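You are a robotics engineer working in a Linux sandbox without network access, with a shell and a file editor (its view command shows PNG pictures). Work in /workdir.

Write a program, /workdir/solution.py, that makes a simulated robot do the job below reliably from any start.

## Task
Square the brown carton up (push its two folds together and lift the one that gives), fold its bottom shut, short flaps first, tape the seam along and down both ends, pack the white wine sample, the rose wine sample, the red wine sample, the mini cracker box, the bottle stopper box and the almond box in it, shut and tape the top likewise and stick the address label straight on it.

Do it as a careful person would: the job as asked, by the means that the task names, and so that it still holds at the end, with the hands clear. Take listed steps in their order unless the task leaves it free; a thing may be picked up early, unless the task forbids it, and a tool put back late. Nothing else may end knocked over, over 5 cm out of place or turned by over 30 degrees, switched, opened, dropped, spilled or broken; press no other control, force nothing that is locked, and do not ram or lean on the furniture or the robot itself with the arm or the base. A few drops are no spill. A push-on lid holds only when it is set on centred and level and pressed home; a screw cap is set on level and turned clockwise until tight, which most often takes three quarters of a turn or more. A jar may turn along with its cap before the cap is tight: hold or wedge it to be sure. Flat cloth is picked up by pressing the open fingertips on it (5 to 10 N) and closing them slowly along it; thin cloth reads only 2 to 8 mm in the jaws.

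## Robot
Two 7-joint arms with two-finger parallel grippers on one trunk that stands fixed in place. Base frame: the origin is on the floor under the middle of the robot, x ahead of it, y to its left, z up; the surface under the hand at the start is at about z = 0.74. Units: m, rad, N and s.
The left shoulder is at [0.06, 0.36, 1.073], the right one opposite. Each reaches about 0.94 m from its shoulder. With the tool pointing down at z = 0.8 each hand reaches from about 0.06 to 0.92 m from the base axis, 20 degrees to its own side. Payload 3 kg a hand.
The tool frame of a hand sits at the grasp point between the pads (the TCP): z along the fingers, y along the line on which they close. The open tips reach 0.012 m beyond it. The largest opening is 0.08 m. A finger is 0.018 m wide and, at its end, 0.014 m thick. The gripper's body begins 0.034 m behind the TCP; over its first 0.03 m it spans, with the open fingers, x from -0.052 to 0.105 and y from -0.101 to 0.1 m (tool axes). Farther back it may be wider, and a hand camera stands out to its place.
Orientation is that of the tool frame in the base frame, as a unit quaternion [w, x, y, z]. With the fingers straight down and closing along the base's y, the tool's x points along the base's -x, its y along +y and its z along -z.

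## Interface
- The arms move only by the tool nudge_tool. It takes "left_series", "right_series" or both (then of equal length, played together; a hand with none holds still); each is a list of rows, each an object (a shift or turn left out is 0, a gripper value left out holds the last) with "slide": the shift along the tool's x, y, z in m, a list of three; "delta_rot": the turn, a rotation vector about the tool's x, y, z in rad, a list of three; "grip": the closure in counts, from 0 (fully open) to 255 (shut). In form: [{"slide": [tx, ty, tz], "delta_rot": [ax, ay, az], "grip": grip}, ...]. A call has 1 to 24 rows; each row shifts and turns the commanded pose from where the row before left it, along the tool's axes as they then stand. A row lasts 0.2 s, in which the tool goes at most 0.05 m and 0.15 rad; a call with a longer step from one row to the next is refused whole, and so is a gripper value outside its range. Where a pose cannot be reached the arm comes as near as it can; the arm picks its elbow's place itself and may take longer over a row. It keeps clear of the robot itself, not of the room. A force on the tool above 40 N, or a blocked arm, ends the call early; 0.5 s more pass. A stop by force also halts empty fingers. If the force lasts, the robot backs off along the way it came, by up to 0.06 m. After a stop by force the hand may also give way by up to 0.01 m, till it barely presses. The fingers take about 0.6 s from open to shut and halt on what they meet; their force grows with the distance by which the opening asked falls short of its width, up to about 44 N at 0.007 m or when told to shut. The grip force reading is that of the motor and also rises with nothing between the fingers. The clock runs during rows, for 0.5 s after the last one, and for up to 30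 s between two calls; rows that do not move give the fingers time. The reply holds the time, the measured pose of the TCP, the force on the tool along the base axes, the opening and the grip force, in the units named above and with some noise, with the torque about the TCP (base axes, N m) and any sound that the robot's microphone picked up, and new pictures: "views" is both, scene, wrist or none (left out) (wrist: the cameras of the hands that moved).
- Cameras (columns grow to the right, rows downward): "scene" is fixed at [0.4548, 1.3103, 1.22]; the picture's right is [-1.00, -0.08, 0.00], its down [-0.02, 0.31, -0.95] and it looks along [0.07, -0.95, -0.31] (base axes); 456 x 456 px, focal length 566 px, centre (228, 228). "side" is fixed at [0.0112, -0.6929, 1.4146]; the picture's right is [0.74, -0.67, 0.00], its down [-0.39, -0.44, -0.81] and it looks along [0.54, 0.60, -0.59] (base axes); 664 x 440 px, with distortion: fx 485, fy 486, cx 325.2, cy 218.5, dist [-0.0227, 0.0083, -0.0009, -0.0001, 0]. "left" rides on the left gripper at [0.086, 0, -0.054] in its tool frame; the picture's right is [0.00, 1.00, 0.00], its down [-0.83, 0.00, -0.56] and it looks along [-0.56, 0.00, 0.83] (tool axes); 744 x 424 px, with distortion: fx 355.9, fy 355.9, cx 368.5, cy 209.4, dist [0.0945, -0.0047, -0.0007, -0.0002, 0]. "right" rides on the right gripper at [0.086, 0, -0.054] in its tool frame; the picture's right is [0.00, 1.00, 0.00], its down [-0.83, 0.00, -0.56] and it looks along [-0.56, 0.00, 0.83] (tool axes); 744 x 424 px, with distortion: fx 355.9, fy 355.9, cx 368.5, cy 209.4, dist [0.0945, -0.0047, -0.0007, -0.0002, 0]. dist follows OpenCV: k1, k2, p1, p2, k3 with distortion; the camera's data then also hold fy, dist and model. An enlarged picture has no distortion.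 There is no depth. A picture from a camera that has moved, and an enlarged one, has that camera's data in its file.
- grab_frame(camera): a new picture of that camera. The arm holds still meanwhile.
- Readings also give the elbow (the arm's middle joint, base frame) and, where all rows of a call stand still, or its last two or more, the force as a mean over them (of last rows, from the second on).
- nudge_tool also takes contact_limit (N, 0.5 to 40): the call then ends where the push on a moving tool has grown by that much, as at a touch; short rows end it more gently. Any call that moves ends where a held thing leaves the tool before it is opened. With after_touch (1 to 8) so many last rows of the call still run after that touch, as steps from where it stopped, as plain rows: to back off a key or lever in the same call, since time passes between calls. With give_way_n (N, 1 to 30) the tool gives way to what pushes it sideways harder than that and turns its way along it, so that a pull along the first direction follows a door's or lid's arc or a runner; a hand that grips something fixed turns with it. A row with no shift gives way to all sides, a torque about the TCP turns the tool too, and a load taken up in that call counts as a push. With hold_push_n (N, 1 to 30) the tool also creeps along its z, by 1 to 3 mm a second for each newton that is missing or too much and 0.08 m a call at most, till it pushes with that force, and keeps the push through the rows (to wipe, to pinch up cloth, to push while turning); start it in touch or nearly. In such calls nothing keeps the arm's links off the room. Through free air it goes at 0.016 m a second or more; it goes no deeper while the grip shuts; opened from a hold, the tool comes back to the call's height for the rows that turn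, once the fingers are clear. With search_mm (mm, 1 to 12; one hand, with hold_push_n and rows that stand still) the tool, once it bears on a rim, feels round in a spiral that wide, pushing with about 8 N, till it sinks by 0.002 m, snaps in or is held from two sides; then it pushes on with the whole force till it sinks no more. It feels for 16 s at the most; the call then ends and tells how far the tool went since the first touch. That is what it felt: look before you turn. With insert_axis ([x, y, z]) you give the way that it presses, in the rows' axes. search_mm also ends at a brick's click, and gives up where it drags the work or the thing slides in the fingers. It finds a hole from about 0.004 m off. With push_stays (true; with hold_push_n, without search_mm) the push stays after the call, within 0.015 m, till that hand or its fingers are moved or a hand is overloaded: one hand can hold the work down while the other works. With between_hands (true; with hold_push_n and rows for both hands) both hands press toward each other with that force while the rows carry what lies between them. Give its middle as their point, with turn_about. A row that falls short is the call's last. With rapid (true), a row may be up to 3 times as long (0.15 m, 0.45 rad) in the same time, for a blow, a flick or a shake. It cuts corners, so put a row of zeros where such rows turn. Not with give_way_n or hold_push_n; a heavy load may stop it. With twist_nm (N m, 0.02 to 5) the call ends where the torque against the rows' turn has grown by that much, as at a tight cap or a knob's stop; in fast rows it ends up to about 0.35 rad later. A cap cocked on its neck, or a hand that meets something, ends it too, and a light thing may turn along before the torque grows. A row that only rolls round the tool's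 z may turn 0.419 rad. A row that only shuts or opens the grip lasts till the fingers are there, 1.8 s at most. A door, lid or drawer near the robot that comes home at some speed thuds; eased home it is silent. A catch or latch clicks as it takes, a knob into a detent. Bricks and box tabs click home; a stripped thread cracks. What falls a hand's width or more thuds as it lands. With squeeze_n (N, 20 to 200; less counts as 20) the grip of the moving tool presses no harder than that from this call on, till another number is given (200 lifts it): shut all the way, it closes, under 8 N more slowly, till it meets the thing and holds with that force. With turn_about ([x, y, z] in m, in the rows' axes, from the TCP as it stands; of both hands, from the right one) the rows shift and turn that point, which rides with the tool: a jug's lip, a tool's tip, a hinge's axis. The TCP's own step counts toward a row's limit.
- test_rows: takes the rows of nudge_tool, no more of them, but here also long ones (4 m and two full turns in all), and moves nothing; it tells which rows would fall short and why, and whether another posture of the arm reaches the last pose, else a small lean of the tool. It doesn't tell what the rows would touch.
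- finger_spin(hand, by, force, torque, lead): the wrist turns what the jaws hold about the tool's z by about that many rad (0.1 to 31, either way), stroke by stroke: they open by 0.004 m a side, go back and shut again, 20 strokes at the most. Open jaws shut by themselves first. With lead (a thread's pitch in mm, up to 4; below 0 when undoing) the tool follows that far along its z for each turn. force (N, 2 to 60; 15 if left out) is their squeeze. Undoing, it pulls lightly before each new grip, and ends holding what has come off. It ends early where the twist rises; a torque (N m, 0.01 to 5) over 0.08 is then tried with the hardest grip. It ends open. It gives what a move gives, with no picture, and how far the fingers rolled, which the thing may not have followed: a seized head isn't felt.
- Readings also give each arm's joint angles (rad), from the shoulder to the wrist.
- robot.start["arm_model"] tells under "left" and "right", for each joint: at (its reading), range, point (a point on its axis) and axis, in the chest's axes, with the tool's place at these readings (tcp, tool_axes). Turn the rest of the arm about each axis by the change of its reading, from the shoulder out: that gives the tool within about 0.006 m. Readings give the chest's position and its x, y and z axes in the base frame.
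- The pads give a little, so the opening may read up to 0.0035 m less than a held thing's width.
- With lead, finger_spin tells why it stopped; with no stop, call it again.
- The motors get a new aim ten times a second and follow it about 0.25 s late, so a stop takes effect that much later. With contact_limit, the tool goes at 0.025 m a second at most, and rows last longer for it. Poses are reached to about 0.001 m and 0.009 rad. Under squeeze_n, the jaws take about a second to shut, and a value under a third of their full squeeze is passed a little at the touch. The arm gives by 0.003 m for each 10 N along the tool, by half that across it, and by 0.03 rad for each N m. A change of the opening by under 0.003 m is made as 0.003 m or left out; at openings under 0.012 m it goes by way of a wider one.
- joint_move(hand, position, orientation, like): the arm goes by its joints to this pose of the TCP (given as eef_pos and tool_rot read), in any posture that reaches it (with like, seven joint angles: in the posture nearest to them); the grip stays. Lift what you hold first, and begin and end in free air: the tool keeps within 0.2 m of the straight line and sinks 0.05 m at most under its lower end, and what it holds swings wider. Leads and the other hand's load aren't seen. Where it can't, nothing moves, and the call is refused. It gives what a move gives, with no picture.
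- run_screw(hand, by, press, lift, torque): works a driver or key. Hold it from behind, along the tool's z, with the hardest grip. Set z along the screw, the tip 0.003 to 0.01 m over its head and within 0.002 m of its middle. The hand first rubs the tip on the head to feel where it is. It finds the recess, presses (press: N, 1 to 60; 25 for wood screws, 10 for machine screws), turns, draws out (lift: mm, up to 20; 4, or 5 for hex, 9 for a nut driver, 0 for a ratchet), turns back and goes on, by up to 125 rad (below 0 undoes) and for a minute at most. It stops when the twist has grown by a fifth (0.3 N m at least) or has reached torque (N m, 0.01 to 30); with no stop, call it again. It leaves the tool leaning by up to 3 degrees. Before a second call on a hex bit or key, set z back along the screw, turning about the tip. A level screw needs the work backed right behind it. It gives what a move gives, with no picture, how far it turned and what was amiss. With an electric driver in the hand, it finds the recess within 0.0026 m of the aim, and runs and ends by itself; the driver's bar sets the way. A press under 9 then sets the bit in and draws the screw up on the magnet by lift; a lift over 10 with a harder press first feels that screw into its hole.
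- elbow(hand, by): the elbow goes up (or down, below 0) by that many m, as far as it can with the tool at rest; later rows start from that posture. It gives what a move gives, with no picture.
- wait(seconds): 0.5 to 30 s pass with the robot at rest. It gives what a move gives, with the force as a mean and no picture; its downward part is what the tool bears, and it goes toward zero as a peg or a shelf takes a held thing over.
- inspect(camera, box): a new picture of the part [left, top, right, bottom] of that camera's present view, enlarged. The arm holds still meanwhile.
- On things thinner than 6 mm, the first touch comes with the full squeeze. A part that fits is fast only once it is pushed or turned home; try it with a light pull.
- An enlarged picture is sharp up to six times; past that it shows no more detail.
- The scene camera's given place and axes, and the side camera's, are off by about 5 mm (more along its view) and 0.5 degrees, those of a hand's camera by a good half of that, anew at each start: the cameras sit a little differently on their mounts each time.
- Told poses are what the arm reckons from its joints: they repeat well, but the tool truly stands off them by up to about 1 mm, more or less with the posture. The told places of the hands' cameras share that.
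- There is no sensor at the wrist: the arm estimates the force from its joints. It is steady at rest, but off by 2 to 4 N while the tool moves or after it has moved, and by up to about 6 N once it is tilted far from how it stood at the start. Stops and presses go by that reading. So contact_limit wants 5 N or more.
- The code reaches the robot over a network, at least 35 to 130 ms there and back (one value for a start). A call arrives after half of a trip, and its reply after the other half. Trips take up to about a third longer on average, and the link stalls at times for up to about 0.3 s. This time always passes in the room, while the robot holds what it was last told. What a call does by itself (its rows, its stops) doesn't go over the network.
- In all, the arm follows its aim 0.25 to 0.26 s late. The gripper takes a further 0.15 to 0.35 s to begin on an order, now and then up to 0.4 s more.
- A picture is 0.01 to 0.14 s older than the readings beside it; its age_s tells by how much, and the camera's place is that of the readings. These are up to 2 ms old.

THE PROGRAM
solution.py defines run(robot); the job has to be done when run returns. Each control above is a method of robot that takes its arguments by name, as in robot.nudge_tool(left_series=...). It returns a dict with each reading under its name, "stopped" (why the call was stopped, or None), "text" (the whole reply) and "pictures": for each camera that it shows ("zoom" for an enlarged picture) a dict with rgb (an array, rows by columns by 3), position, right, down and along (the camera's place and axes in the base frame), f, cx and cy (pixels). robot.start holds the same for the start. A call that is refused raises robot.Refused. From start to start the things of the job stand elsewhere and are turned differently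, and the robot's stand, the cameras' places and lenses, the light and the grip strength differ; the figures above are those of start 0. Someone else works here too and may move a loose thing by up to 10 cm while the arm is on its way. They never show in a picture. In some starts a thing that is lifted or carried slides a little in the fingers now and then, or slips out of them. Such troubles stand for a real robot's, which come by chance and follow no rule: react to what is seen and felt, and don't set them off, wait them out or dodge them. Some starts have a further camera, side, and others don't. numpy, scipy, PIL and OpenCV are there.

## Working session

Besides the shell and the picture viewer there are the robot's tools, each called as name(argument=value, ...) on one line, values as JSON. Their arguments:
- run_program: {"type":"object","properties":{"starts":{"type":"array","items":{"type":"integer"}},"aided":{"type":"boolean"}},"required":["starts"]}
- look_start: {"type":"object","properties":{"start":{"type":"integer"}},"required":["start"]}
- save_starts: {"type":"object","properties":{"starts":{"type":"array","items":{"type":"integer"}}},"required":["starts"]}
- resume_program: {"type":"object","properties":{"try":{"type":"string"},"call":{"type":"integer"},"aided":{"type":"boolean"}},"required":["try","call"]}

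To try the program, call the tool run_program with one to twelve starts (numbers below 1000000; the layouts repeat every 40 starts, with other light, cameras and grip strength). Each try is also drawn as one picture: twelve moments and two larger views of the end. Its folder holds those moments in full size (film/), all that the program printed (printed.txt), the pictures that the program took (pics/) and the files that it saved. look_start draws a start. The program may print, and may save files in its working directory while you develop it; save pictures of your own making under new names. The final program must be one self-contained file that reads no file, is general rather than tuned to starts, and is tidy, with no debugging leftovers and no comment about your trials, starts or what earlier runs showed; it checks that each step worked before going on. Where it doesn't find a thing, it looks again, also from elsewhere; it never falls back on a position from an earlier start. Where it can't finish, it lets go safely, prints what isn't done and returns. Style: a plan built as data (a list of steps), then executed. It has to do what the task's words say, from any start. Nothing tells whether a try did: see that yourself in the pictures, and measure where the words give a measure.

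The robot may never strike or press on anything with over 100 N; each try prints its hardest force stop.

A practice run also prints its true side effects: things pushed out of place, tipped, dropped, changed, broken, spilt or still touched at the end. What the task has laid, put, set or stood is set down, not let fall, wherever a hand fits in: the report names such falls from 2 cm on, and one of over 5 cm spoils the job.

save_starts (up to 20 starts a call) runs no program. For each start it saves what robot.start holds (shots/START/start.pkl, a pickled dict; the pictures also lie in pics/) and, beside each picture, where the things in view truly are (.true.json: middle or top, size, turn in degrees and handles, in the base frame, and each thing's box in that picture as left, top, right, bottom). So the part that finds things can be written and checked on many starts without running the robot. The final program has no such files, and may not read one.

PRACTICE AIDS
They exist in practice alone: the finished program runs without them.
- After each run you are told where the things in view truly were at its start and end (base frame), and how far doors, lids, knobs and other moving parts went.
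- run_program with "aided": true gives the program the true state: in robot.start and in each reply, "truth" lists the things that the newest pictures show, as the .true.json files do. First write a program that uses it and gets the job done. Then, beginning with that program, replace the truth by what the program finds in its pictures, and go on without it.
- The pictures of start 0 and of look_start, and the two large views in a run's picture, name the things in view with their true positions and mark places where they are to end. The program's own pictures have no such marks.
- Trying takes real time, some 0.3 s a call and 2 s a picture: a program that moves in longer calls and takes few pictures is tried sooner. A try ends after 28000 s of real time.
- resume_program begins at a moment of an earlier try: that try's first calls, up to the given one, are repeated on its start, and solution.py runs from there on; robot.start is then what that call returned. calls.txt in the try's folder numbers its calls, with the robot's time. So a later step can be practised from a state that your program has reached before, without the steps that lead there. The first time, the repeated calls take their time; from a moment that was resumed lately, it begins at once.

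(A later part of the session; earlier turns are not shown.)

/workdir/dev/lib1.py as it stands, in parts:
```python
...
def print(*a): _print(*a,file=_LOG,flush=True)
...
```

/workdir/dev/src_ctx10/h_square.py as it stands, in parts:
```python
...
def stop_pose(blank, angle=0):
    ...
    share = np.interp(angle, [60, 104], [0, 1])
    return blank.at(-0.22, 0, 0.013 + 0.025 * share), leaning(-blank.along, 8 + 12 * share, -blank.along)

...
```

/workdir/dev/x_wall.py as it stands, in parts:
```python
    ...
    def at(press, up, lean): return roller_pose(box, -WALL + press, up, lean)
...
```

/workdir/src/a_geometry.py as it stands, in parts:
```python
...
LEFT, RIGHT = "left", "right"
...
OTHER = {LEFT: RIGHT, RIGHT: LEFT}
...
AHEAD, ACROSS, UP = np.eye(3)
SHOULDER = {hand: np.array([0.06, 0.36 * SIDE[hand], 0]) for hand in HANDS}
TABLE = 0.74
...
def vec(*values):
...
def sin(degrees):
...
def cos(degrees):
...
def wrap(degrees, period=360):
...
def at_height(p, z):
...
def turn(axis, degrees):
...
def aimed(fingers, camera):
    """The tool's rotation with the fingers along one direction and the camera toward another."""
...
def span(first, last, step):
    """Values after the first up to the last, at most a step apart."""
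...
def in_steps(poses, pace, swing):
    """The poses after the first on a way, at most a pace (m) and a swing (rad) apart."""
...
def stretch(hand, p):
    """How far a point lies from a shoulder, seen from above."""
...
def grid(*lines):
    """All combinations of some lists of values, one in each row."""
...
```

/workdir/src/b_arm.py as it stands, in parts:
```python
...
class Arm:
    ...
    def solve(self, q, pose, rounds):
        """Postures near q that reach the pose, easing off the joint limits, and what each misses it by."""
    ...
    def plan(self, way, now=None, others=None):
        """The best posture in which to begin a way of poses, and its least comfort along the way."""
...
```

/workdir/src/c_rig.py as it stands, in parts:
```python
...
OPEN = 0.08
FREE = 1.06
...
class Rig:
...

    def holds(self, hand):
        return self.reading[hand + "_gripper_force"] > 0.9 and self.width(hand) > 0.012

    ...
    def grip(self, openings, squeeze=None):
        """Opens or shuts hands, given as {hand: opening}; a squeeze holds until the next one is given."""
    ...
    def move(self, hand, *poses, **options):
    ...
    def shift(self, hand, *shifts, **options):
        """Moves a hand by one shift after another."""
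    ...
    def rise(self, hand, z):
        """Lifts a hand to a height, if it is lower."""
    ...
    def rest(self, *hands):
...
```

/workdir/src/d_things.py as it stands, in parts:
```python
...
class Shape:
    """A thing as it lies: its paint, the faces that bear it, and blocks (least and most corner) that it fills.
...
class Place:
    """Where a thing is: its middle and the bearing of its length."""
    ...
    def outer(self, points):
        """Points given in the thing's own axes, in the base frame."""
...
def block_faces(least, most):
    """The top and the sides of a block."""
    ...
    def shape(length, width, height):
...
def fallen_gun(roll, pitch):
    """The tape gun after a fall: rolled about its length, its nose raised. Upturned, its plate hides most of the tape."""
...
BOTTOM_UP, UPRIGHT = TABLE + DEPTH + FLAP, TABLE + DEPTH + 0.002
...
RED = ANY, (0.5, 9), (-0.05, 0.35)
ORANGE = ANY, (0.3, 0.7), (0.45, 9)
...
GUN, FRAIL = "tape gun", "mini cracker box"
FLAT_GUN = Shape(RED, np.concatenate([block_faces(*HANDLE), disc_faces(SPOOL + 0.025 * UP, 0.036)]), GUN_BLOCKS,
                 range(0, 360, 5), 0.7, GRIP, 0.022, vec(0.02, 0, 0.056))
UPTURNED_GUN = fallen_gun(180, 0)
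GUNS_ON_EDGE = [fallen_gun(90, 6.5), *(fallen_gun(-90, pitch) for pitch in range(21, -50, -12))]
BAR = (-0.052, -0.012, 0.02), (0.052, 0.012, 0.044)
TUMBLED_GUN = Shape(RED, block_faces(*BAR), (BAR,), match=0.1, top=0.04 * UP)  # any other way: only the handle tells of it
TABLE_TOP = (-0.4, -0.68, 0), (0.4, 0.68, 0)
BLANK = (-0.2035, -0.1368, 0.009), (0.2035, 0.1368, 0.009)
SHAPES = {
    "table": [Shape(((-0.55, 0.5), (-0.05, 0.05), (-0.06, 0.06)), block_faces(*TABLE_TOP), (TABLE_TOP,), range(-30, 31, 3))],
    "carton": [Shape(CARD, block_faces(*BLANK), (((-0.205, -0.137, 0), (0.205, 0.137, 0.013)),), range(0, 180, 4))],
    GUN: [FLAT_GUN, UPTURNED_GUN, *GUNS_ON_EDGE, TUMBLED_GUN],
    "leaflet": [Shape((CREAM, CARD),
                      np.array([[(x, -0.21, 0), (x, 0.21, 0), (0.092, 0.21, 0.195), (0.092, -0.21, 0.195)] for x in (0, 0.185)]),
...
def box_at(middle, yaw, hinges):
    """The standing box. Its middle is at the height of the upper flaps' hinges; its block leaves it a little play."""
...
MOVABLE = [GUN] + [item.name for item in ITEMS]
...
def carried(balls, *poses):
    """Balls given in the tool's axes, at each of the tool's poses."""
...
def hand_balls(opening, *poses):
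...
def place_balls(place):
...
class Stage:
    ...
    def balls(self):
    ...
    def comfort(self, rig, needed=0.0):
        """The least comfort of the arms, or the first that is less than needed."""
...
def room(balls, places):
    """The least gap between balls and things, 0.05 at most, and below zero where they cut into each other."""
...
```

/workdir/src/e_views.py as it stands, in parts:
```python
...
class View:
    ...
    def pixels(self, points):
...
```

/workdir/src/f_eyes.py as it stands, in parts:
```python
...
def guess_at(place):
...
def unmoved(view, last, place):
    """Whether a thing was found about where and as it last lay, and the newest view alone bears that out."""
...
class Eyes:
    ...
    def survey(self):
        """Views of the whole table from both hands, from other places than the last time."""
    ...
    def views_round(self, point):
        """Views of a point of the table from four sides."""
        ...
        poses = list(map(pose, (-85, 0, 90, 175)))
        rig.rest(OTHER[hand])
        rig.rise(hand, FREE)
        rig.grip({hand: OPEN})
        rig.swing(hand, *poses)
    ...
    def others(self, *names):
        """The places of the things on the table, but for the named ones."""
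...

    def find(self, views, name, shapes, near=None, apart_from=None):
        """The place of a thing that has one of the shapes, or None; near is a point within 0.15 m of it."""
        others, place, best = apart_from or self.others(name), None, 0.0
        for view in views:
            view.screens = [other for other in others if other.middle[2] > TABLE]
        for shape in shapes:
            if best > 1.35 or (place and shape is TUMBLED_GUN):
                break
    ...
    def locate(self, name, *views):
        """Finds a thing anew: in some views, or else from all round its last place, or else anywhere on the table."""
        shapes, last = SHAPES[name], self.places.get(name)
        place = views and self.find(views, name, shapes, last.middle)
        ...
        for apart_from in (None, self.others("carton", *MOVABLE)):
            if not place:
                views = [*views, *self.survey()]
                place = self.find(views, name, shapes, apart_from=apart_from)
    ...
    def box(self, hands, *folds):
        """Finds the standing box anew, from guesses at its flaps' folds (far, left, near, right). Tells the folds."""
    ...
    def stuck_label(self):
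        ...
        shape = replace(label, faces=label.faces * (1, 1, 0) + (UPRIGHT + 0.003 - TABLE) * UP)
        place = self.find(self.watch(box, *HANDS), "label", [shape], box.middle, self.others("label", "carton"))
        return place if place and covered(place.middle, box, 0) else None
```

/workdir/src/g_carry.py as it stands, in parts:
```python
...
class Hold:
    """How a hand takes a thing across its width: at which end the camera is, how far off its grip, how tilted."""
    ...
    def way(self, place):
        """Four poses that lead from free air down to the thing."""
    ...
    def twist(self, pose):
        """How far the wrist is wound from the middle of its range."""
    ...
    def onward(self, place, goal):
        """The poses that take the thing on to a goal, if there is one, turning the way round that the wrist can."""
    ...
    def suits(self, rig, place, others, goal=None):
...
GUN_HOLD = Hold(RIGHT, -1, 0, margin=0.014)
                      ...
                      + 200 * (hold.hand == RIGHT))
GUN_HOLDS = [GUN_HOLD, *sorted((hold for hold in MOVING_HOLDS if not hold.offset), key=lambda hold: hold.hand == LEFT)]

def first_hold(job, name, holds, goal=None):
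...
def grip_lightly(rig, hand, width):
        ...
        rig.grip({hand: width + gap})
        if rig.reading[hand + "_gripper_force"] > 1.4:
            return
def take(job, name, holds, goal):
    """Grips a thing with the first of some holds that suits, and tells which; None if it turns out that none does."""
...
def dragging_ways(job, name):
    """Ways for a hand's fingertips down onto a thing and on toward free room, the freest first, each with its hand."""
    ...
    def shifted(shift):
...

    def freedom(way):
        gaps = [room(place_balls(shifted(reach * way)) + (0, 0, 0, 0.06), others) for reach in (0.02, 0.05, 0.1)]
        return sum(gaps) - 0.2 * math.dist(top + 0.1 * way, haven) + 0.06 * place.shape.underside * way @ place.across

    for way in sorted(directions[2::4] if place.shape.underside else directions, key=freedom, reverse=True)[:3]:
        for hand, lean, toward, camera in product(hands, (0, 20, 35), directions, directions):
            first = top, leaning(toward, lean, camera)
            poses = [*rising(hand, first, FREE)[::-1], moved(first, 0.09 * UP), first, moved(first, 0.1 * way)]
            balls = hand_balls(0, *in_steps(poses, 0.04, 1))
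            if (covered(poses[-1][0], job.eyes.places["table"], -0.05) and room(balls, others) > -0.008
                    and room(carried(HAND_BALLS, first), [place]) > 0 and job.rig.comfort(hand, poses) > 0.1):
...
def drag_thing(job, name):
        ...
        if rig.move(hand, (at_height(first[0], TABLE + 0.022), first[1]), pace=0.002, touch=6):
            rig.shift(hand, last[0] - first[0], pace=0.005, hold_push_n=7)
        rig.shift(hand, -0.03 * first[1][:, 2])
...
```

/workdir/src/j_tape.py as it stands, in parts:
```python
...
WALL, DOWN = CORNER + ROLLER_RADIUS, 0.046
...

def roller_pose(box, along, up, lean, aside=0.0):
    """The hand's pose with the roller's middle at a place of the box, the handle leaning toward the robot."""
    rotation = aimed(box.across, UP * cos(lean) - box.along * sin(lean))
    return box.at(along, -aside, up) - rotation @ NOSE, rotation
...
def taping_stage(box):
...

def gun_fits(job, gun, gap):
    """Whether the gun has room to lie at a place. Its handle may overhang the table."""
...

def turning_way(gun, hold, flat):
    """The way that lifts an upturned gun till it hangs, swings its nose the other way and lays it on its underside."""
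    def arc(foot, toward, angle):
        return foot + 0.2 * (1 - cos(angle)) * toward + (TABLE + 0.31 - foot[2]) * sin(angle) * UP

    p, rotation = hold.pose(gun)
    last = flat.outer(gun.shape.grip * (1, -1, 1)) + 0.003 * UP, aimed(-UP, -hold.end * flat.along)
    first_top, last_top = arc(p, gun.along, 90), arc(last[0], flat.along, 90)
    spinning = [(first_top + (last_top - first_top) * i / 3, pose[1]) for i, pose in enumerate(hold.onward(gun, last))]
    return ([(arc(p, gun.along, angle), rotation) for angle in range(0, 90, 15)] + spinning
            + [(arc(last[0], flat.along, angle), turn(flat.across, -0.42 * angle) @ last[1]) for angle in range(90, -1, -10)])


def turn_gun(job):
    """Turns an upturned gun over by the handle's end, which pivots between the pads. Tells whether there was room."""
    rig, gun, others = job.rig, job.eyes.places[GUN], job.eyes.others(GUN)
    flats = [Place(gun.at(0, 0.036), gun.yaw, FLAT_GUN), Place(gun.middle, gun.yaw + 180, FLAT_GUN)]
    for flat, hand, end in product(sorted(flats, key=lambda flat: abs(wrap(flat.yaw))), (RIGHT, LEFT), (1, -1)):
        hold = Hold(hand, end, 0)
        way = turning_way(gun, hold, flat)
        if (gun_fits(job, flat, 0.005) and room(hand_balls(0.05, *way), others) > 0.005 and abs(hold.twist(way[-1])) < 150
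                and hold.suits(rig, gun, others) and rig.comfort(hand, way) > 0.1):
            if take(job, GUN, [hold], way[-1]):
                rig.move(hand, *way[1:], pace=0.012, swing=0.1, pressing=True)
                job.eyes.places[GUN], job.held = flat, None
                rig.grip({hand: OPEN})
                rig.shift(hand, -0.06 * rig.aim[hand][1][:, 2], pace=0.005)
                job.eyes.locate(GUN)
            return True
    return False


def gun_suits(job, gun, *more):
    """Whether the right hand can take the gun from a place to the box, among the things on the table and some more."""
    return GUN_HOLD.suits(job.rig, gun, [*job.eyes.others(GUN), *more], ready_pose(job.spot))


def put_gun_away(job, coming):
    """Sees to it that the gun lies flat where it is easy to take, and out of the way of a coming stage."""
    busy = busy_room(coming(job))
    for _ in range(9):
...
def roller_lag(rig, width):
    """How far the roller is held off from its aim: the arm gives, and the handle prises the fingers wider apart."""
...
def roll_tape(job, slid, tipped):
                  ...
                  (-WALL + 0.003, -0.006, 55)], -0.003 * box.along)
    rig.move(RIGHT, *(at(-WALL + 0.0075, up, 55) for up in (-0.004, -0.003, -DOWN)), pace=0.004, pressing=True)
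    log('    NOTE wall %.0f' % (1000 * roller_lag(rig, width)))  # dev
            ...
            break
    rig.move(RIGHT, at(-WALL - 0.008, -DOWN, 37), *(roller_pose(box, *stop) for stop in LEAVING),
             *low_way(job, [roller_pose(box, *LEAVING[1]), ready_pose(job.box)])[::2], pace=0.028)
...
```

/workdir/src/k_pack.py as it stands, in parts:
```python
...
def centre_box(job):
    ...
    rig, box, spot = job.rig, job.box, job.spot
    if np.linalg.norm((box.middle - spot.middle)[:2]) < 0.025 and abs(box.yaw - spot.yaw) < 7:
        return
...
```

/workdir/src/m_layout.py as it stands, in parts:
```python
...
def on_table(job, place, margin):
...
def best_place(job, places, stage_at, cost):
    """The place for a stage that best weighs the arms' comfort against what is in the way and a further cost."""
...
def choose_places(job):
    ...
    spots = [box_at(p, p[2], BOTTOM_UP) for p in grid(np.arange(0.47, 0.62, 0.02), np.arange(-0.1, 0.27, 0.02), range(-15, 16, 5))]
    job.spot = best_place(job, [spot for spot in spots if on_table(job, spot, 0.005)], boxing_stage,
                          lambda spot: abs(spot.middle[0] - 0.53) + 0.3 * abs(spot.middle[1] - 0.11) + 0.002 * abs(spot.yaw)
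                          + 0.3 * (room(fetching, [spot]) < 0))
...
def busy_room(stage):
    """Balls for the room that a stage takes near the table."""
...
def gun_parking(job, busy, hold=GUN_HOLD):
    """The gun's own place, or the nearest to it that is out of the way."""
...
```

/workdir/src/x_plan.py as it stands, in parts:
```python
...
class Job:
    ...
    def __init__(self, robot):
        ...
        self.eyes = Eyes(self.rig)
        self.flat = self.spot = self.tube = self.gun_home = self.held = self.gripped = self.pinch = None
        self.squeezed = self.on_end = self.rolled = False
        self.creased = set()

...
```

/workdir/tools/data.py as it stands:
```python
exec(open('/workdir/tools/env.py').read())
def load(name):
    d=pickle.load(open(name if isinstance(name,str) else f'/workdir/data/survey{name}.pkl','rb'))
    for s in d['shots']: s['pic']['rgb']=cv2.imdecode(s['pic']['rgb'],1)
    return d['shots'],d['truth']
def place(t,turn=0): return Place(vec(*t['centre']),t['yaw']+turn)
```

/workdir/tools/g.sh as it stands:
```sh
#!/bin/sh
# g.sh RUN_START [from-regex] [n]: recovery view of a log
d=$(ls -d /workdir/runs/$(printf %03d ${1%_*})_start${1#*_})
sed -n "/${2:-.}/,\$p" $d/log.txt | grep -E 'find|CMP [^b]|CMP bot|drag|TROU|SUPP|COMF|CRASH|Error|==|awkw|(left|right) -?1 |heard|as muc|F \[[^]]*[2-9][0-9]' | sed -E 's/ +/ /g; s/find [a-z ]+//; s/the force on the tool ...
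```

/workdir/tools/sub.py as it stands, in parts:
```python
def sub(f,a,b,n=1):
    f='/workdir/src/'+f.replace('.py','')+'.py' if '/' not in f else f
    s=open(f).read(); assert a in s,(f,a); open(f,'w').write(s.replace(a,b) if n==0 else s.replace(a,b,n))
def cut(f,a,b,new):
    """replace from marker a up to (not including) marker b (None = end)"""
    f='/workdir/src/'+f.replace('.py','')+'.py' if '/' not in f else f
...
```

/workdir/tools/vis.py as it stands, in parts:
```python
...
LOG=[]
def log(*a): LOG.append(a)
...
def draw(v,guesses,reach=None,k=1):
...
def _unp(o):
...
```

```bash
cd /workdir; cat > /tmp/n2.py <<'E'
exec(open('/workdir/tools/vis.py').read())
import glob,sys
def nums(run,t0,t1):
    return [int(f.split('view')[1][:3]) for f in sorted(glob.glob(f'/workdir/runs/{run}/view*.pkl')) if t0<=pickle.load(open(f,'rb'))['reading']['clock']<=t1]
ims=[]
for a in sys.argv[1:]:
    run,t0,t1=a.split(','); N=nums(run,float(t0),float(t1))[:4]; print(run,N)
    for n in N:
        v,s,e=dump(run,n); t=s['truth']['red tape gun']; c=np.clip(v.pixels(vec(*t['centre'])).astype(int),0,(743,423)); ims.append(np.pad(v.picture['rgb'],((170,170),(170,170),(0,0)))[c[1]:c[1]+340,c[0]:c[0]+340])
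    print(t)
sheet(ims,4,220)
E
python3 /tmp/n2.py 079_start47,1110,1121;  sh tools/g.sh 79_43 '^TROUBLE' 400 | grep -E 'CMP tape|drag|TROUB' | sed -E 's/^.*CMP tape gun/C/; s/drag tape gun//' | head -40 | cut -c1-110; echo; sh tools/g.sh 79_3 '^ 880' 400 | grep -E 'CMP tape|drag|TROUB' | sed -E 's/^.*CMP tape gun/C/; s/drag tape gun//' | head -20 | cut -c1-110
```

```text
079_start47 [123, 124, 125, 126]
{'name': 'red tape gun', 'centre': [0.405, -0.239, 0.781], 'size': [0.307, 0.125, 0.058], 'yaw': 20.0, 'tilt': 90, 'foot_top_z': [0.644, 0.919], 'handles': [[0.323, -0.269, 0.743]]}
TROUBLE stopped in row 8 (right hand): the held thing left the tool; the commanded pose is now the measured on
C [0.819 0.145] 86 err [ 39 286] 86.0 shape1
  left [0.831 0.1804 0.803 ] [0.824 0.0806 0.803 ] [-0.0237 -0.3412 -0.9397]
C [ 0.814 -0.021] 263 err [ 34 120] 82.8 shape1
  right [ 0.8008 -0.0559 0.803 ] [ 0.7016 -0.0434 0.803 ] [ 0.0427 0.3394 -0.9397]
C [ 0.74 -0.006] 248 err [1 1] 0.7 tilt 176 shape1
  right [ 0.7176 -0.0362 0.803 ] [ 0.6254 -0.0747 0.803 ] [ 0. 0. -1.]
C [ 0.654 -0.042] 247 err [0 0] 0.4 tilt 176 shape1
  right [ 0.6321 -0.0716 0.803 ] [ 0.7246 -0.0335 0.803 ] [ 0. 0. -1.]
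C [0.753 0.002] 248 err [1 1] 1.1 tilt 176 shape1
  right [ 0.7314 -0.028 0.803 ] [ 0.6395 -0.0673 0.803 ] [ 0. 0. -1.]
C [ 0.667 -0.035] 247 err [-1 0] 0.7 tilt 176 shape1
  right [ 0.6449 -0.0647 0.803 ] [ 0.7378 -0.0277 0.803 ] [ 0. 0. -1.]
C [0.766 0.007] 248 err [2 2] 1.7 tilt 176 shape1
  right [ 0.7438 -0.023 0.803 ] [ 0.6515 -0.0617 0.803 ] [ 0. 0. -1.]
C [ 0.68 -0.031] 246 err [0 0] 0.5 tilt 176 shape1
  right [ 0.6569 -0.0605 0.803 ] [ 0.75 -0.0239 0.803 ] [ 0. 0. -1.]
C [0.776 0.009] 247 err [1 1] 1.3 tilt 176 shape1
  right [ 0.7541 -0.0212 0.803 ] [ 0.6616 -0.0592 0.803 ] [ 0. 0. -1.]
C [ 0.689 -0.028] 246 err [ 1 -1] -0.5 tilt 180 shape1
TROUBLE the tape gun cannot be got at @tape_seam:1777 put_gun_away:1669
  right [ 0.6658 -0.0566 0.803 ] [ 0.7595 -0.0216 0.803 ] [ 0. 0. -1.]
C [0.784 0.011] 247 err [1 1] 1.4 tilt 176 shape1
  right [ 0.762 -0.019 0.803] [ 0.6696 -0.0571 0.803 ] [ 0. 0. -1.]
C [ 0.7 -0.026] 246 err [ 0 -1] 0.4 tilt 176 shape1
  right [ 0.6771 -0.0554 0.803 ] [ 0.7702 -0.0189 0.803 ] [ 0. 0. -1.]
C [0.795 0.016] 247 err [1 1] 1.3 tilt 176 shape1
  right [ 0.7733 -0.0136 0.803 ] [ 0.6807 -0.0515 0.803 ] [ 0. 0. -1.]
C [ 0.708 -0.02 ] 246 err [0 0] 0.0 tilt 176 shape1
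C [ 0.709 -0.018] 246 err [1 2] 0.4 tilt 1
C [ 0.733 -0.045] 247 err [ 0 -1] 0.0 
C [ 0.734 -0.044] 247 err [1 0] 0.2 
C [ 0.627 -0.189] 4 err [1 0] -0.5 
C [ 0.627 -0.189] 5 err [1 0] -0.3 
C [ 0.628 -0.188] 5 err [ 98 -239] -13.4 tilt 96
TROUBLE the tape has a gap @tape_seam:1784
C [ 0.628 -0.189] 5 err [1 0] -0.4 
C [ 0.626 -0.188] 4 err [ 98 -229] 3.3 tilt 90
TROUBLE the tape has a gap @tape_seam:1784
C [ 0.626 -0.189] 4 err [0 0] 0.3 

TROUBLE stopped in row 5 (right hand): the held thing left the tool; the commanded pose is now the measured on
  left [0.58 0.4099 0.792 ] [0.4936 0.3596 0.792 ] [ 0. -0. -1.]
C [0.507 0.366] 121 err [-240 182] 62.3 tilt 90 shape9
  left [0.5069 0.3656 0.792 ] [0.4549 0.451 0.792 ] [ 0. -0. -1.]
  left [0.4588 0.4463 0.792 ] [0.477 0.5446 0.792 ] [ 0. -0. -1.]
C [0.473 0.539] 121 err [-274 355] 61.9 tilt 90 shape9
  left [0.4729 0.5385 0.792 ] [0.4973 0.6355 0.792 ] [ 0. -0. -1.]
C [0.5 0.64] 124 err [-247 456] 65.3 tilt 90 shape9
  left [0.4999 0.6397 0.792 ] [0.4016 0.6583 0.792 ] [ 0. -0. -1.]
  left [0.4124 0.6557 0.792 ] [0.4967 0.7095 0.792 ] [ 0. -0. -1.]
C [0.493 0.714] 120 err [-254 530] 60.9 tilt 90 shape9
  left [0.4934 0.7136 0.792 ] [0.4066 0.6638 0.792 ] [ 0. -0. -1.]
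C [0.416 0.669] 121 err [-331 485] 61.6 tilt 90 shape9
TROUBLE the tape gun cannot be got at @tape_seam:1777 put_gun_away:1669
TROUBLE the tape gun cannot be got at @tape_seam:1777 put_gun_away:1669
TROUBLE the tape gun cannot be got at @tape_seam:1777 put_gun_away:1669
TROUBLE the tape gun cannot be got at @tape_seam:1777 put_gun_away:1669
```

View /workdir/view/a.png

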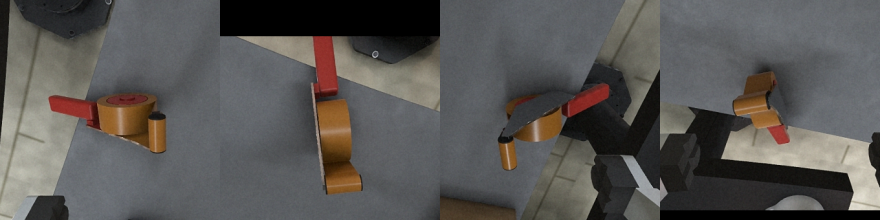

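```bash
cd /workdir; cat > /tmp/n3.py <<'E'
exec(open('/workdir/tools/vis.py').read())
import glob,sys
def nums(run,t0,t1):
    return [int(f.split('view')[1][:3]) for f in sorted(glob.glob(f'/workdir/runs/{run}/view*.pkl')) if t0<=pickle.load(open(f,'rb'))['reading']['clock']<=t1]
run,t0,t1=sys.argv[1].split(','); N=nums(run,float(t0),float(t1)); print(N); N=eval('N['+(sys.argv[2] if len(sys.argv)>2 else ':4')+']')
sheet([dump(run,n)[0].picture['rgb'] for n in N],2,420)
E
python3 /tmp/n3.py 079_start3,880,960; grep -B6 -m1 -A1 '^ 880' runs/079_start3/log.txt | cut -c1-140
```

```text
[106, 107, 108, 109, 110, 111, 112, 113, 114, 115, 116, 117, 118, 119, 120, 121, 122, 123, 124, 125]
.872.5 r [0.508 0.025 0.997] e [-1  0 -1] 0.00 F [ 0  0 -5] w0.022  
 874.6 l [0.518 0.198 0.941] e [ 0 -1  6] 0.01 F [-6  1 15] w0.080  
.874.6 r [0.508 0.025 0.997] e [0 0 1] 0.00 F [-1 -1 -4] w0.022  
 878.1 l [0.518 0.198 0.941] e [ 0 -1  6] 0.01 F [-4  0 14] w0.080  
.878.1 r [0.73  0.17  1.016] e [ 0  0 -1] 0.00 F [-1  0 -4] w0.022  
    handle -14.5 [-3.4 -0.1  0.9  0.5 -0.2] 0.95 [ 1. -1.  0.]
 880.0 r [0.723 0.186 1.056] e [10  1  2] 0.00 F [1 0 1] w0.000  row 5 (right hand): the held thing left the tool; the comma
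TROUBLE stopped in row 5 (right hand): the held thing left the tool; the commanded pose is now the measured one @tape_seam:1779 draw_tape:17
```

View /workdir/view/a.png

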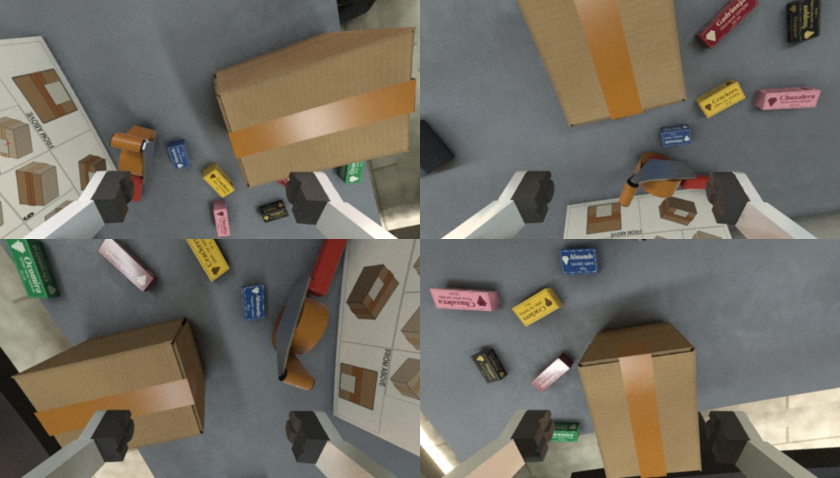

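```bash
cd /workdir; cat > /tmp/t4.py <<'E'
exec(open('/workdir/tools/vis.py').read())
for run,ns in (('079_start3',range(106,110)),('079_start3',range(106,118)),('079_start47',range(123,127))):
    D=[dump(run,n) for n in ns]; E=D[0][2]; LOG.clear(); t=time.time(); p=E.find([d[0] for d in D],GUN,SHAPES[GUN]); print(*[l[2].replace('0.','').replace(' ','/') for l in LOG],'%.1fs'%(time.time()-t),p and SHAPES[GUN].index(p.shape),LOG[-1][-1],LOG[1][-1],E.places['leaflet'].middle)
    if p:
        j=job_of(9); j.eyes=E; E.places[GUN]=p; h,w=next(dragging_ways(j,GUN),(0,0)); print('  ',h,w and (w[-2][0],w[-1][0]-w[-2][0],w[-1][1][:,2]))
E
python3 /tmp/t4.py; cat > /tmp/t5.py <<'E'
exec(open('/workdir/tools/vis.py').read())
j=job_of(14)
for x,y,a,z in ((.565,.208,-1,UPRIGHT),(.613,.128,-10,UPRIGHT),(.591,.128,-7,UPRIGHT),(.552,.244,-1,BOTTOM_UP),(.55,.24,0,UPRIGHT),(.571,.245,1,UPRIGHT),(.53,.11,0,UPRIGHT)):
    b=box_at(vec(x,y,0),a,z); way=taping_stage(b).ways[0][2]; q,c=j.rig.arms[RIGHT].plan(way)
    p,R=roller_pose(b,WALL+.018,-DOWN,-5); q=q[None]
    for pose in in_steps(way[:3]+[(p,R)],.04,.2): q,m=j.rig.arms[RIGHT].solve(q,pose,6)
    print(x,y,a,'%.2f'%c,'%.3f'%np.linalg.norm(p-.207*R[:,2]-at_height(SHOULDER[RIGHT],1.073)),q[0].round(2),j.rig.arms[RIGHT].balls(q)[0,0,2].round(2))
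E
python3 /tmp/t5.py
```

```text
00/03 14/12 07/12 11/18 13/09 15/13 15/12 15/14 16/16 04/12 9.4s None [ 0.848  0.259 68.788] [  0.857   0.159 123.159] [0.937 0.124 0.74 ]
03/01 11/08 05/08 07/15 09/06 10/27 11/24 12/10 13/10 14/14 12.9s None [  0.926   0.375 152.029] [  0.845   0.151 132.448] [0.937 0.124 0.74 ]
19/13 19/17 24/32 26/31 27/27 26/28 26/26 27/30 29/32 22/41 9.2s 9 [ 0.339 -0.274 44.852] [  0.425  -0.237 221.394] [ 0.881 -0.069  0.74 ]
   right (array([ 0.339, -0.274,  0.792]), array([ 0.1, -0. ,  0. ]), array([-0., -0., -1.]))
0.565 0.208 -1 0.37 0.788 [0.22 1.39 0.83 0.72 0.99 0.84 1.23] 1.07
0.613 0.128 -10 0.35 0.757 [-0.1   1.3   0.97  1.06  1.01  0.7   1.09] 1.11
0.591 0.128 -7 0.30 0.751 [-0.12  1.28  0.97  1.13  1.01  0.73  1.08] 1.12
0.552 0.244 -1 0.35 0.786 [0.25 1.33 0.95 0.71 0.84 0.75 1.38] 1.1
0.55 0.24 0 0.26 0.794 [ 0.58  1.37 -0.08  0.55  1.85  1.07  1.27] 1.06
0.571 0.245 1 -11.66 0.820 [0.47 1.64 1.08 0.55 0.56 0.94 1.48] 1.01
0.53 0.11 0 0.13 0.722 [-0.25  1.27  1.09  1.36  0.91  0.72  1.06] 1.13
```

```bash
cd /workdir; python3 - <<'E'
exec(open('tools/sub.py').read())
cut('d_things','GUNS_ON_EDGE =','TABLE_TOP =','''GUNS_ON_EDGE = [fallen_gun(90, 6.5), *(fallen_gun(-90, pitch) for pitch in range(33, -50, -12))]
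LUMP, BAR = ((-0.035, -0.035, 0.015), (0.035, 0.035, 0.085)), ((-0.052, -0.012, 0.02), (0.052, 0.012, 0.044))
GUN_PARTS = [Shape((RED, ORANGE), block_faces(*LUMP), (LUMP,), range(0, 90, 30), 0.1, top=0.1 * UP),
             Shape(RED, block_faces(*BAR), (BAR,), match=0.1, top=0.04 * UP)]  # spool and handle tell of a gun that leans
''')
sub('d_things','*GUNS_ON_EDGE, TUMBLED_GUN]','*GUNS_ON_EDGE, *GUN_PARTS]')
sub('f_eyes','(place and shape is TUMBLED_GUN)','(place and place.shape not in GUN_PARTS and shape in GUN_PARTS)')
sub('f_eyes','''        others, place, best = apart_from or self.others(name), None, 0.0
''','''        others, place, best = apart_from or self.others(name, "leaflet" * (name == GUN)), None, 0.0
''')
E
cat > /tmp/t4.py <<'E'
exec(open('/workdir/tools/vis.py').read())
ims=[]
for run,ns in (('079_start3',range(106,110)),('079_start3',range(106,118)),('079_start47',range(123,127)),('075_start9',range(91,95))):
    D=[dump(run,n) for n in ns]; E=D[0][2]; LOG.clear(); t=time.time(); p=E.find([d[0] for d in D],GUN,SHAPES[GUN]); print(*[l[2].replace('0.','').replace(' ','/') for l in LOG],'%.1fs'%(time.time()-t),p and SHAPES[GUN].index(p.shape),LOG[-2][-1],LOG[-1][-1])
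    if p:
        j=job_of(9); j.eyes=E; E.places[GUN]=p; h,w=next(dragging_ways(j,GUN),(0,0)); print('  ',h,w and (w[-2][0],w[-1][0]-w[-2][0],w[-1][1][:,2]))
        v=D[2][0]; c=np.clip(v.pixels(p.at(up=.05)).astype(int),0,(743,423)); ims.append(np.pad(draw(v,[guess_at(p)]),((170,170),(170,170),(0,0)))[c[1]:c[1]+340,c[0]:c[0]+340])
sheet(ims,4,200)
E
python3 /tmp/t4.py
```

```text
27/06 32/25 32/12 41/33 32/50 34/26 34/28 36/26 37/24 40/16 9.4s 4 [ 0.901  0.193 58.602] [ 0.936  0.192 66.227]
   left (array([0.872, 0.223, 0.86 ]), array([-0.084,  0.055,  0.   ]), array([ 0.116, -0.562, -0.819]))
29/08 44/24 37/11 47/22 41/49 38/33 37/09 39/14 41/13 45/07 12.9s 4 [  0.938   0.325 249.812] [  0.873   0.315 283.402]
   left (array([0.874, 0.218, 0.86 ]), array([-0.085,  0.053,  0.   ]), array([ 0.132, -0.558, -0.819]))
19/13 19/17 24/32 25/22 26/31 27/27 26/28 26/26 27/30 29/32 33/25 22/41 10.6s 11 [ 0.389 -0.236 11.312] [ 0.339 -0.274 44.852]
   right (array([ 0.339, -0.274,  0.792]), array([ 0.1, -0. ,  0. ]), array([-0., -0., -1.]))
23/45 43/32 18/17 25/17 22/20 18/10 17/22 16/15 16/14 17/06 25/17 67/63 11.3s 11 [ 0.47   0.04  43.858] [0.476 0.049 8.121]
   right (array([0.476, 0.049, 0.792]), array([ 0.014, -0.099,  0.   ]), array([ 0.344,  0.459, -0.819]))
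```

View /workdir/view/a.png

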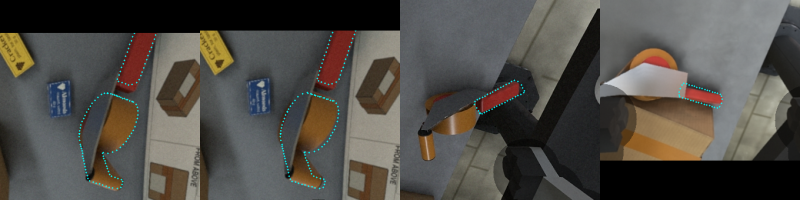

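```bash
cd /workdir; python3 - <<'E'
exec(open('tools/sub.py').read())
cut('d_things','GUNS_ON_EDGE =','TABLE_TOP =','''GUNS_ON_EDGE = [fallen_gun(90, 6.5), *(fallen_gun(-90, pitch) for pitch in range(-39, 60, 12))]
BAR = (-0.052, -0.012, 0.02), (0.052, 0.012, 0.044)
TUMBLED_GUN = Shape(RED, block_faces(*BAR), (BAR,), match=0.1, top=0.04 * UP)  # any other way: only the handle tells of it
''')
sub('f_eyes','''        others, place, best = apart_from or self.others(name, "leaflet" * (name == GUN)), None, 0.0
''','''        others, place, best = self.others(name, *despite), None, 0.0
''')
sub('d_things','*GUNS_ON_EDGE, *GUN_PARTS]','*GUNS_ON_EDGE, TUMBLED_GUN]')
sub('f_eyes','(place and place.shape not in GUN_PARTS and shape in GUN_PARTS)','(shape is TUMBLED_GUN and (place or "carton" in despite))')
sub('f_eyes','near=None, apart_from=None):','near=None, despite=()):')
sub('f_eyes','''        """The place of a thing that has one of the shapes, or None; near is a point within 0.15 m of it."""''',
'''        """The place of a thing that has one of the shapes, or None; near is a point within 0.15 m of it.

        It is not looked for where other things were last seen, except those that it is looked for despite.
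        """''')
cut('f_eyes','        shapes, last = SHAPES[name]','        if not place:\n            raise Unseen','''        shapes, last, despite = SHAPES[name], self.places.get(name), ["leaflet"] * (name == GUN)
        place = views and self.find(views, name, shapes, last.middle)
        if last and not (place and (name not in MOVABLE or unmoved(views[-1], last, place))):
            views = self.views_round(last.middle)
            place = self.find(views, name, shapes, despite=despite)
        for more in ([], ["carton", *MOVABLE]):
            if not place:
                views = [*views, *self.survey()]
                place = self.find(views, name, shapes, despite=despite + more)
''')
sub('f_eyes','box.middle, self.others("label", "carton"))','box.middle, ["carton"])')

# stop hand
sub('h_square','0.013 + 0.025 * share','0.014 + 0.024 * share')

# reach for taping
sub('j_tape','''def gun_fits(''','''def taping_stretch(box):
    """How far the right wrist is from its shoulder when the gun is behind the box."""
    p, rotation = roller_pose(box, WALL + 0.018, -DOWN, -5)
    return stretch(RIGHT, p - 0.207 * rotation[:, 2])


def gun_fits(''')
sub('j_tape','''    if np.linalg.norm((box.middle - spot.middle)[:2]) < 0.025 and abs(box.yaw - spot.yaw) < 7:''',
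'''    if math.dist(box.middle[:2], spot.middle[:2]) < 0.025 and abs(box.yaw - spot.yaw) < 7 and taping_stretch(box) < 0.785:''')
sub('m_layout','''    job.spot = best_place(job, [spot for spot in spots if on_table(job, spot, 0.005)], boxing_stage,
''','''    spots = [spot for spot in spots if on_table(job, spot, 0.005) and taping_stretch(spot) < 0.775]
    job.spot = best_place(job, spots, boxing_stage,
''')

# near wall
sub('c_rig','''    def holds(self, hand):
        return self.reading[hand + "_gripper_force"] > 0.9''','''    def squeeze(self, hand):
        return self.reading[hand + "_gripper_force"]

    def holds(self, hand):
        return self.squeeze(hand) > 0.9''')
sub('g_carry','if rig.reading[hand + "_gripper_force"] > 1.4','if rig.squeeze(hand) > 1.4')
cut('j_tape','    rig.move(RIGHT, *(at(-WALL + 0.0075, up, 55)','    rig.move(RIGHT, at(-WALL - 0.008, -DOWN, 37)','''    weak = np.interp(rig.squeeze(RIGHT), [21, 33], [1, 0])  # a weak grip keeps giving way, so the hand keeps following
    press, lean = 0.0075 + 0.0105 * weak, 55 + 5 * weak
    rig.move(RIGHT, *(at(-WALL + 0.007, up, 55) for up in (-0.004, -0.003)), at(-WALL + press, -DOWN, lean),
             pace=0.004, pressing=True)
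    log('    NOTE wall %.0f w%.1f' % (1000 * roller_lag(rig, width), weak))  # dev
    job.rolled = True
    for first, last in ((lean, 37), (37, 31)):
        rig.move(RIGHT, *(at(-WALL + np.interp(a, [43, lean], [0.003, press]), -DOWN, a) for a in span(first, last, 2)),
                 pace=0.008, pressing=True)
        if "snap" in rig.reading["text"]:
            break
''')

# pendulum
cut('j_tape','def turning_way','def gun_suits','''def turning_way(gun, hold, flat):
    """Three ways: they lift an upturned gun till it hangs, spin it and take it along, and lay it on its underside."""
    def arc(foot, advance, angle):
        return foot + (1 - cos(angle)) * advance + (TABLE + 0.31 - foot[2]) * sin(angle) * UP

    p, rotation = hold.pose(gun)
    last = flat.outer(gun.shape.grip * (1, -1, 1)) + 0.003 * UP, aimed(-UP, -hold.end * flat.along)
    laying = [(arc(last[0], 0.2 * flat.along, a), turn(flat.across, -0.42 * a) @ last[1]) for a in range(90, -1, -10)]
    advance = np.clip((laying[0][0] - p) @ gun.along, 0.1, 0.2) * gun.along
    lifting = [(arc(p, advance, a), rotation) for a in range(0, 91, 15)]
    tops = np.linspace(lifting[-1][0], laying[0][0], 4)
    return lifting, [(top, pose[1]) for top, pose in zip(tops, hold.onward(gun, last))], laying


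def turning_ways(job, gun):
    """Holds, places and ways for turning an upturned gun over, the nearest places first."""
    others = job.eyes.others(GUN)
    holds = [hold for hold in PLAIN_HOLDS if hold.suits(job.rig, gun, others)]
    flats = [Place(gun.at(*p[:2]), gun.yaw + p[2], FLAT_GUN) for p in grid(*[np.linspace(-0.2, 0.2, 11)] * 2, range(0, 360, 30))]
    flats.sort(key=lambda flat: math.dist(flat.at(0.065), gun.at(0.065)) + 0.001 * abs(wrap(flat.yaw)))
    for flat, hold in product(flats, holds):
        if all(0.38 < stretch(hold.hand, flat.at(along)) < 0.76 for along in (-0.135, 0.065)) and gun_fits(job, flat, 0.01):
            lifting, hanging, laying = turning_way(gun, hold, flat)
            way = lifting + hanging + laying
            balls = np.vstack([hand_balls(0.05, *way), carried(HANGING_BALLS, *hanging[1:])])
            if abs(hold.twist(way[-1])) < 150 and room(balls, others) > 0.001 and job.rig.comfort(hold.hand, way) > 0.1:
                yield hold, flat, way


def turn_gun(job):
    """Turns an upturned gun over by the handle's end, which pivots between the pads. Tells whether there was room."""
    rig = job.rig
    for hold, flat, way in turning_ways(job, job.eyes.places[GUN]):
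        log('    NOTE turn', hold.hand, flat.middle[:2], '%.0f' % flat.yaw)  # dev
        if take(job, GUN, [hold], way[-1]):
            rig.move(hold.hand, *way[1:], pace=0.012, swing=0.1, pressing=True)
            job.eyes.places[GUN], job.held = flat, None
            rig.grip({hold.hand: OPEN})
            rig.shift(hold.hand, -0.06 * way[-1][1][:, 2], pace=0.005)
            job.eyes.locate(GUN)
        return True
    return False


''')
sub('j_tape','''

def roller_pose(''','''HANGING_BALLS = np.array([(0, 0, 0.17, 0.07), (0, 0, 0.26, 0.05)])


def roller_pose(''')
sub('g_carry','GUN_HOLDS = [GUN_HOLD,','PLAIN_HOLDS = [Hold(hand, end, 0) for hand in (RIGHT, LEFT) for end in (1, -1)]\nGUN_HOLDS = [GUN_HOLD,')
cut('g_carry','    def freedom(way):','        for hand, lean, toward','''    def freedom(way):
        gaps = [room(place_balls(shifted(reach * way)) + (0, 0, 0, 0.06), others) for reach in (0.02, 0.05, 0.1)]
        tried = sum(math.dist(top + 0.1 * way, point) < 0.035 for point in job.dragged)
        handy = min(gaps) > -0.06 and place.shape.width > 0 and not place.shape.underside and any(
            hold.suits(job.rig, shifted(0.09 * way), others) for hold in PLAIN_HOLDS)
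        return (sum(gaps) - 0.2 * math.dist(top + 0.1 * way, haven) + 0.06 * place.shape.underside * way @ place.across
                + 0.08 * handy - 0.04 * tried)

    for way in sorted(directions[2::4] if place.shape.underside else directions, key=freedom, reverse=True)[:4]:
''')
sub('g_carry','(0, 20, 35), directions','(0, 20, 35, 45), directions')
sub('g_carry','''        rig.rest(OTHER[hand])
        rig.rise(hand, FREE)
        rig.grip({hand: 0})''','''        job.dragged += first[0], last[0]
        rig.rest(OTHER[hand])
        rig.rise(hand, FREE)
        rig.grip({hand: 0})''')
sub('g_carry','hold_push_n=7)','hold_push_n=-7 * first[1][2, 2])')
sub('x_plan','self.creased = set()','self.creased, self.dragged = set(), []')
E
cat > /tmp/t6.py <<'E'
exec(open('/workdir/tools/vis.py').read())
import sys
rng=np.random.default_rng(int(sys.argv[1])); res=[]
for run in sys.argv[2:]:
    st=pickle.load(open(f'/workdir/runs/{run}/state_tape.pkl','rb'))
    for k in range(12):
        j=job_of(3); j.eyes.places=_unp(st['eyes'])['places']; j.spot=_unp(st['job'])['spot']; j.gun_home=_unp(st['job'])['gun_home']; b=j.box
        while True:
            g=Place(at_height(b.at(rng.uniform(-.1,.35),rng.uniform(-.4,.1)),TABLE),rng.uniform(-180,180),UPTURNED_GUN if k%3 else FLAT_GUN)
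            if gun_fits(j,g,0.0): break
        s='%s %s %.0f:'%(run[9:],g.middle[:2].round(2),g.yaw); t=time.time(); busy=busy_room(taping_stage(b))
        for i in range(9):
            j.eyes.places[GUN]=g
            if g.shape is FLAT_GUN:
                if room(busy,[g])>.002 and gun_suits(j,g,j.spot): s+=' ready'; break
                h=first_hold(j,GUN,GUN_HOLDS); p=h and gun_parking(j,busy,h)
                if p: g=p; s+=' move'+h.hand[0]; continue
            else:
                w=next(turning_ways(j,g),None)
                if w: g=w[1]; s+=' turn'+w[0].hand[0]; continue
            w=next(dragging_ways(j,GUN),None)
            if not w: s+=' STUCK'; break
            j.dragged+=w[1][-2][0],w[1][-1][0]; g=replace(g,middle=g.middle+.92*(w[1][-1][0]-w[1][-2][0])); s+=' drag'+'!'*int(room(place_balls(g),j.eyes.others(GUN))<-.005)
        print(s,'%.0fs'%(time.time()-t),flush=True)
E
(python3 /tmp/t6.py 0 079_start43 079_start27 > /tmp/o1 2>&1 &  python3 /tmp/t6.py 1 079_start14 079_start47 > /tmp/o2 2>&1; wait); cat /tmp/o1 /tmp/o2
```

```text
43 [ 0.71 -0.07] -165: ready 0s
Traceback (most recent call last):
  File "/tmp/t6.py", line 19, in <module>
    w=next(turning_ways(j,g),None)
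           ^^^^^^^^^^^^
NameError: name 'turning_ways' is not defined. Did you mean: 'turning_way'?
14 [ 0.87 -0.01] -28: mover ready 1s
Traceback (most recent call last):
  File "/tmp/t6.py", line 19, in <module>
    w=next(turning_ways(j,g),None)
           ^^^^^^^^^^^^
NameError: name 'turning_ways' is not defined. Did you mean: 'turning_way'?Traceback (most recent call last):
  File "<stdin>", line 40, in <module>
  File "<string>", line 3, in sub
AssertionError: ('/workdir/src/j_tape.py', '    if np.linalg.norm((box.middle - spot.middle)[:2]) < 0.025 and abs(box.yaw - spot.yaw) < 7:')
```

```bash
cd /workdir; ls src; grep -n 'def centre_box' src/*; grep -n 'def gun_fits\|def taping_stretch' src/*
```

```text
a_geometry.py
b_arm.py
c_rig.py
d_things.py
e_views.py
f_eyes.py
g_carry.py
h_square.py
i_flaps.py
j_tape.py
k_pack.py
l_label.py
m_layout.py
x_plan.py
y_run.py
z_dev.py
src/k_pack.py:45:def centre_box(job):
src/j_tape.py:36:def taping_stretch(box):
src/j_tape.py:42:def gun_fits(job, gun, gap):
```

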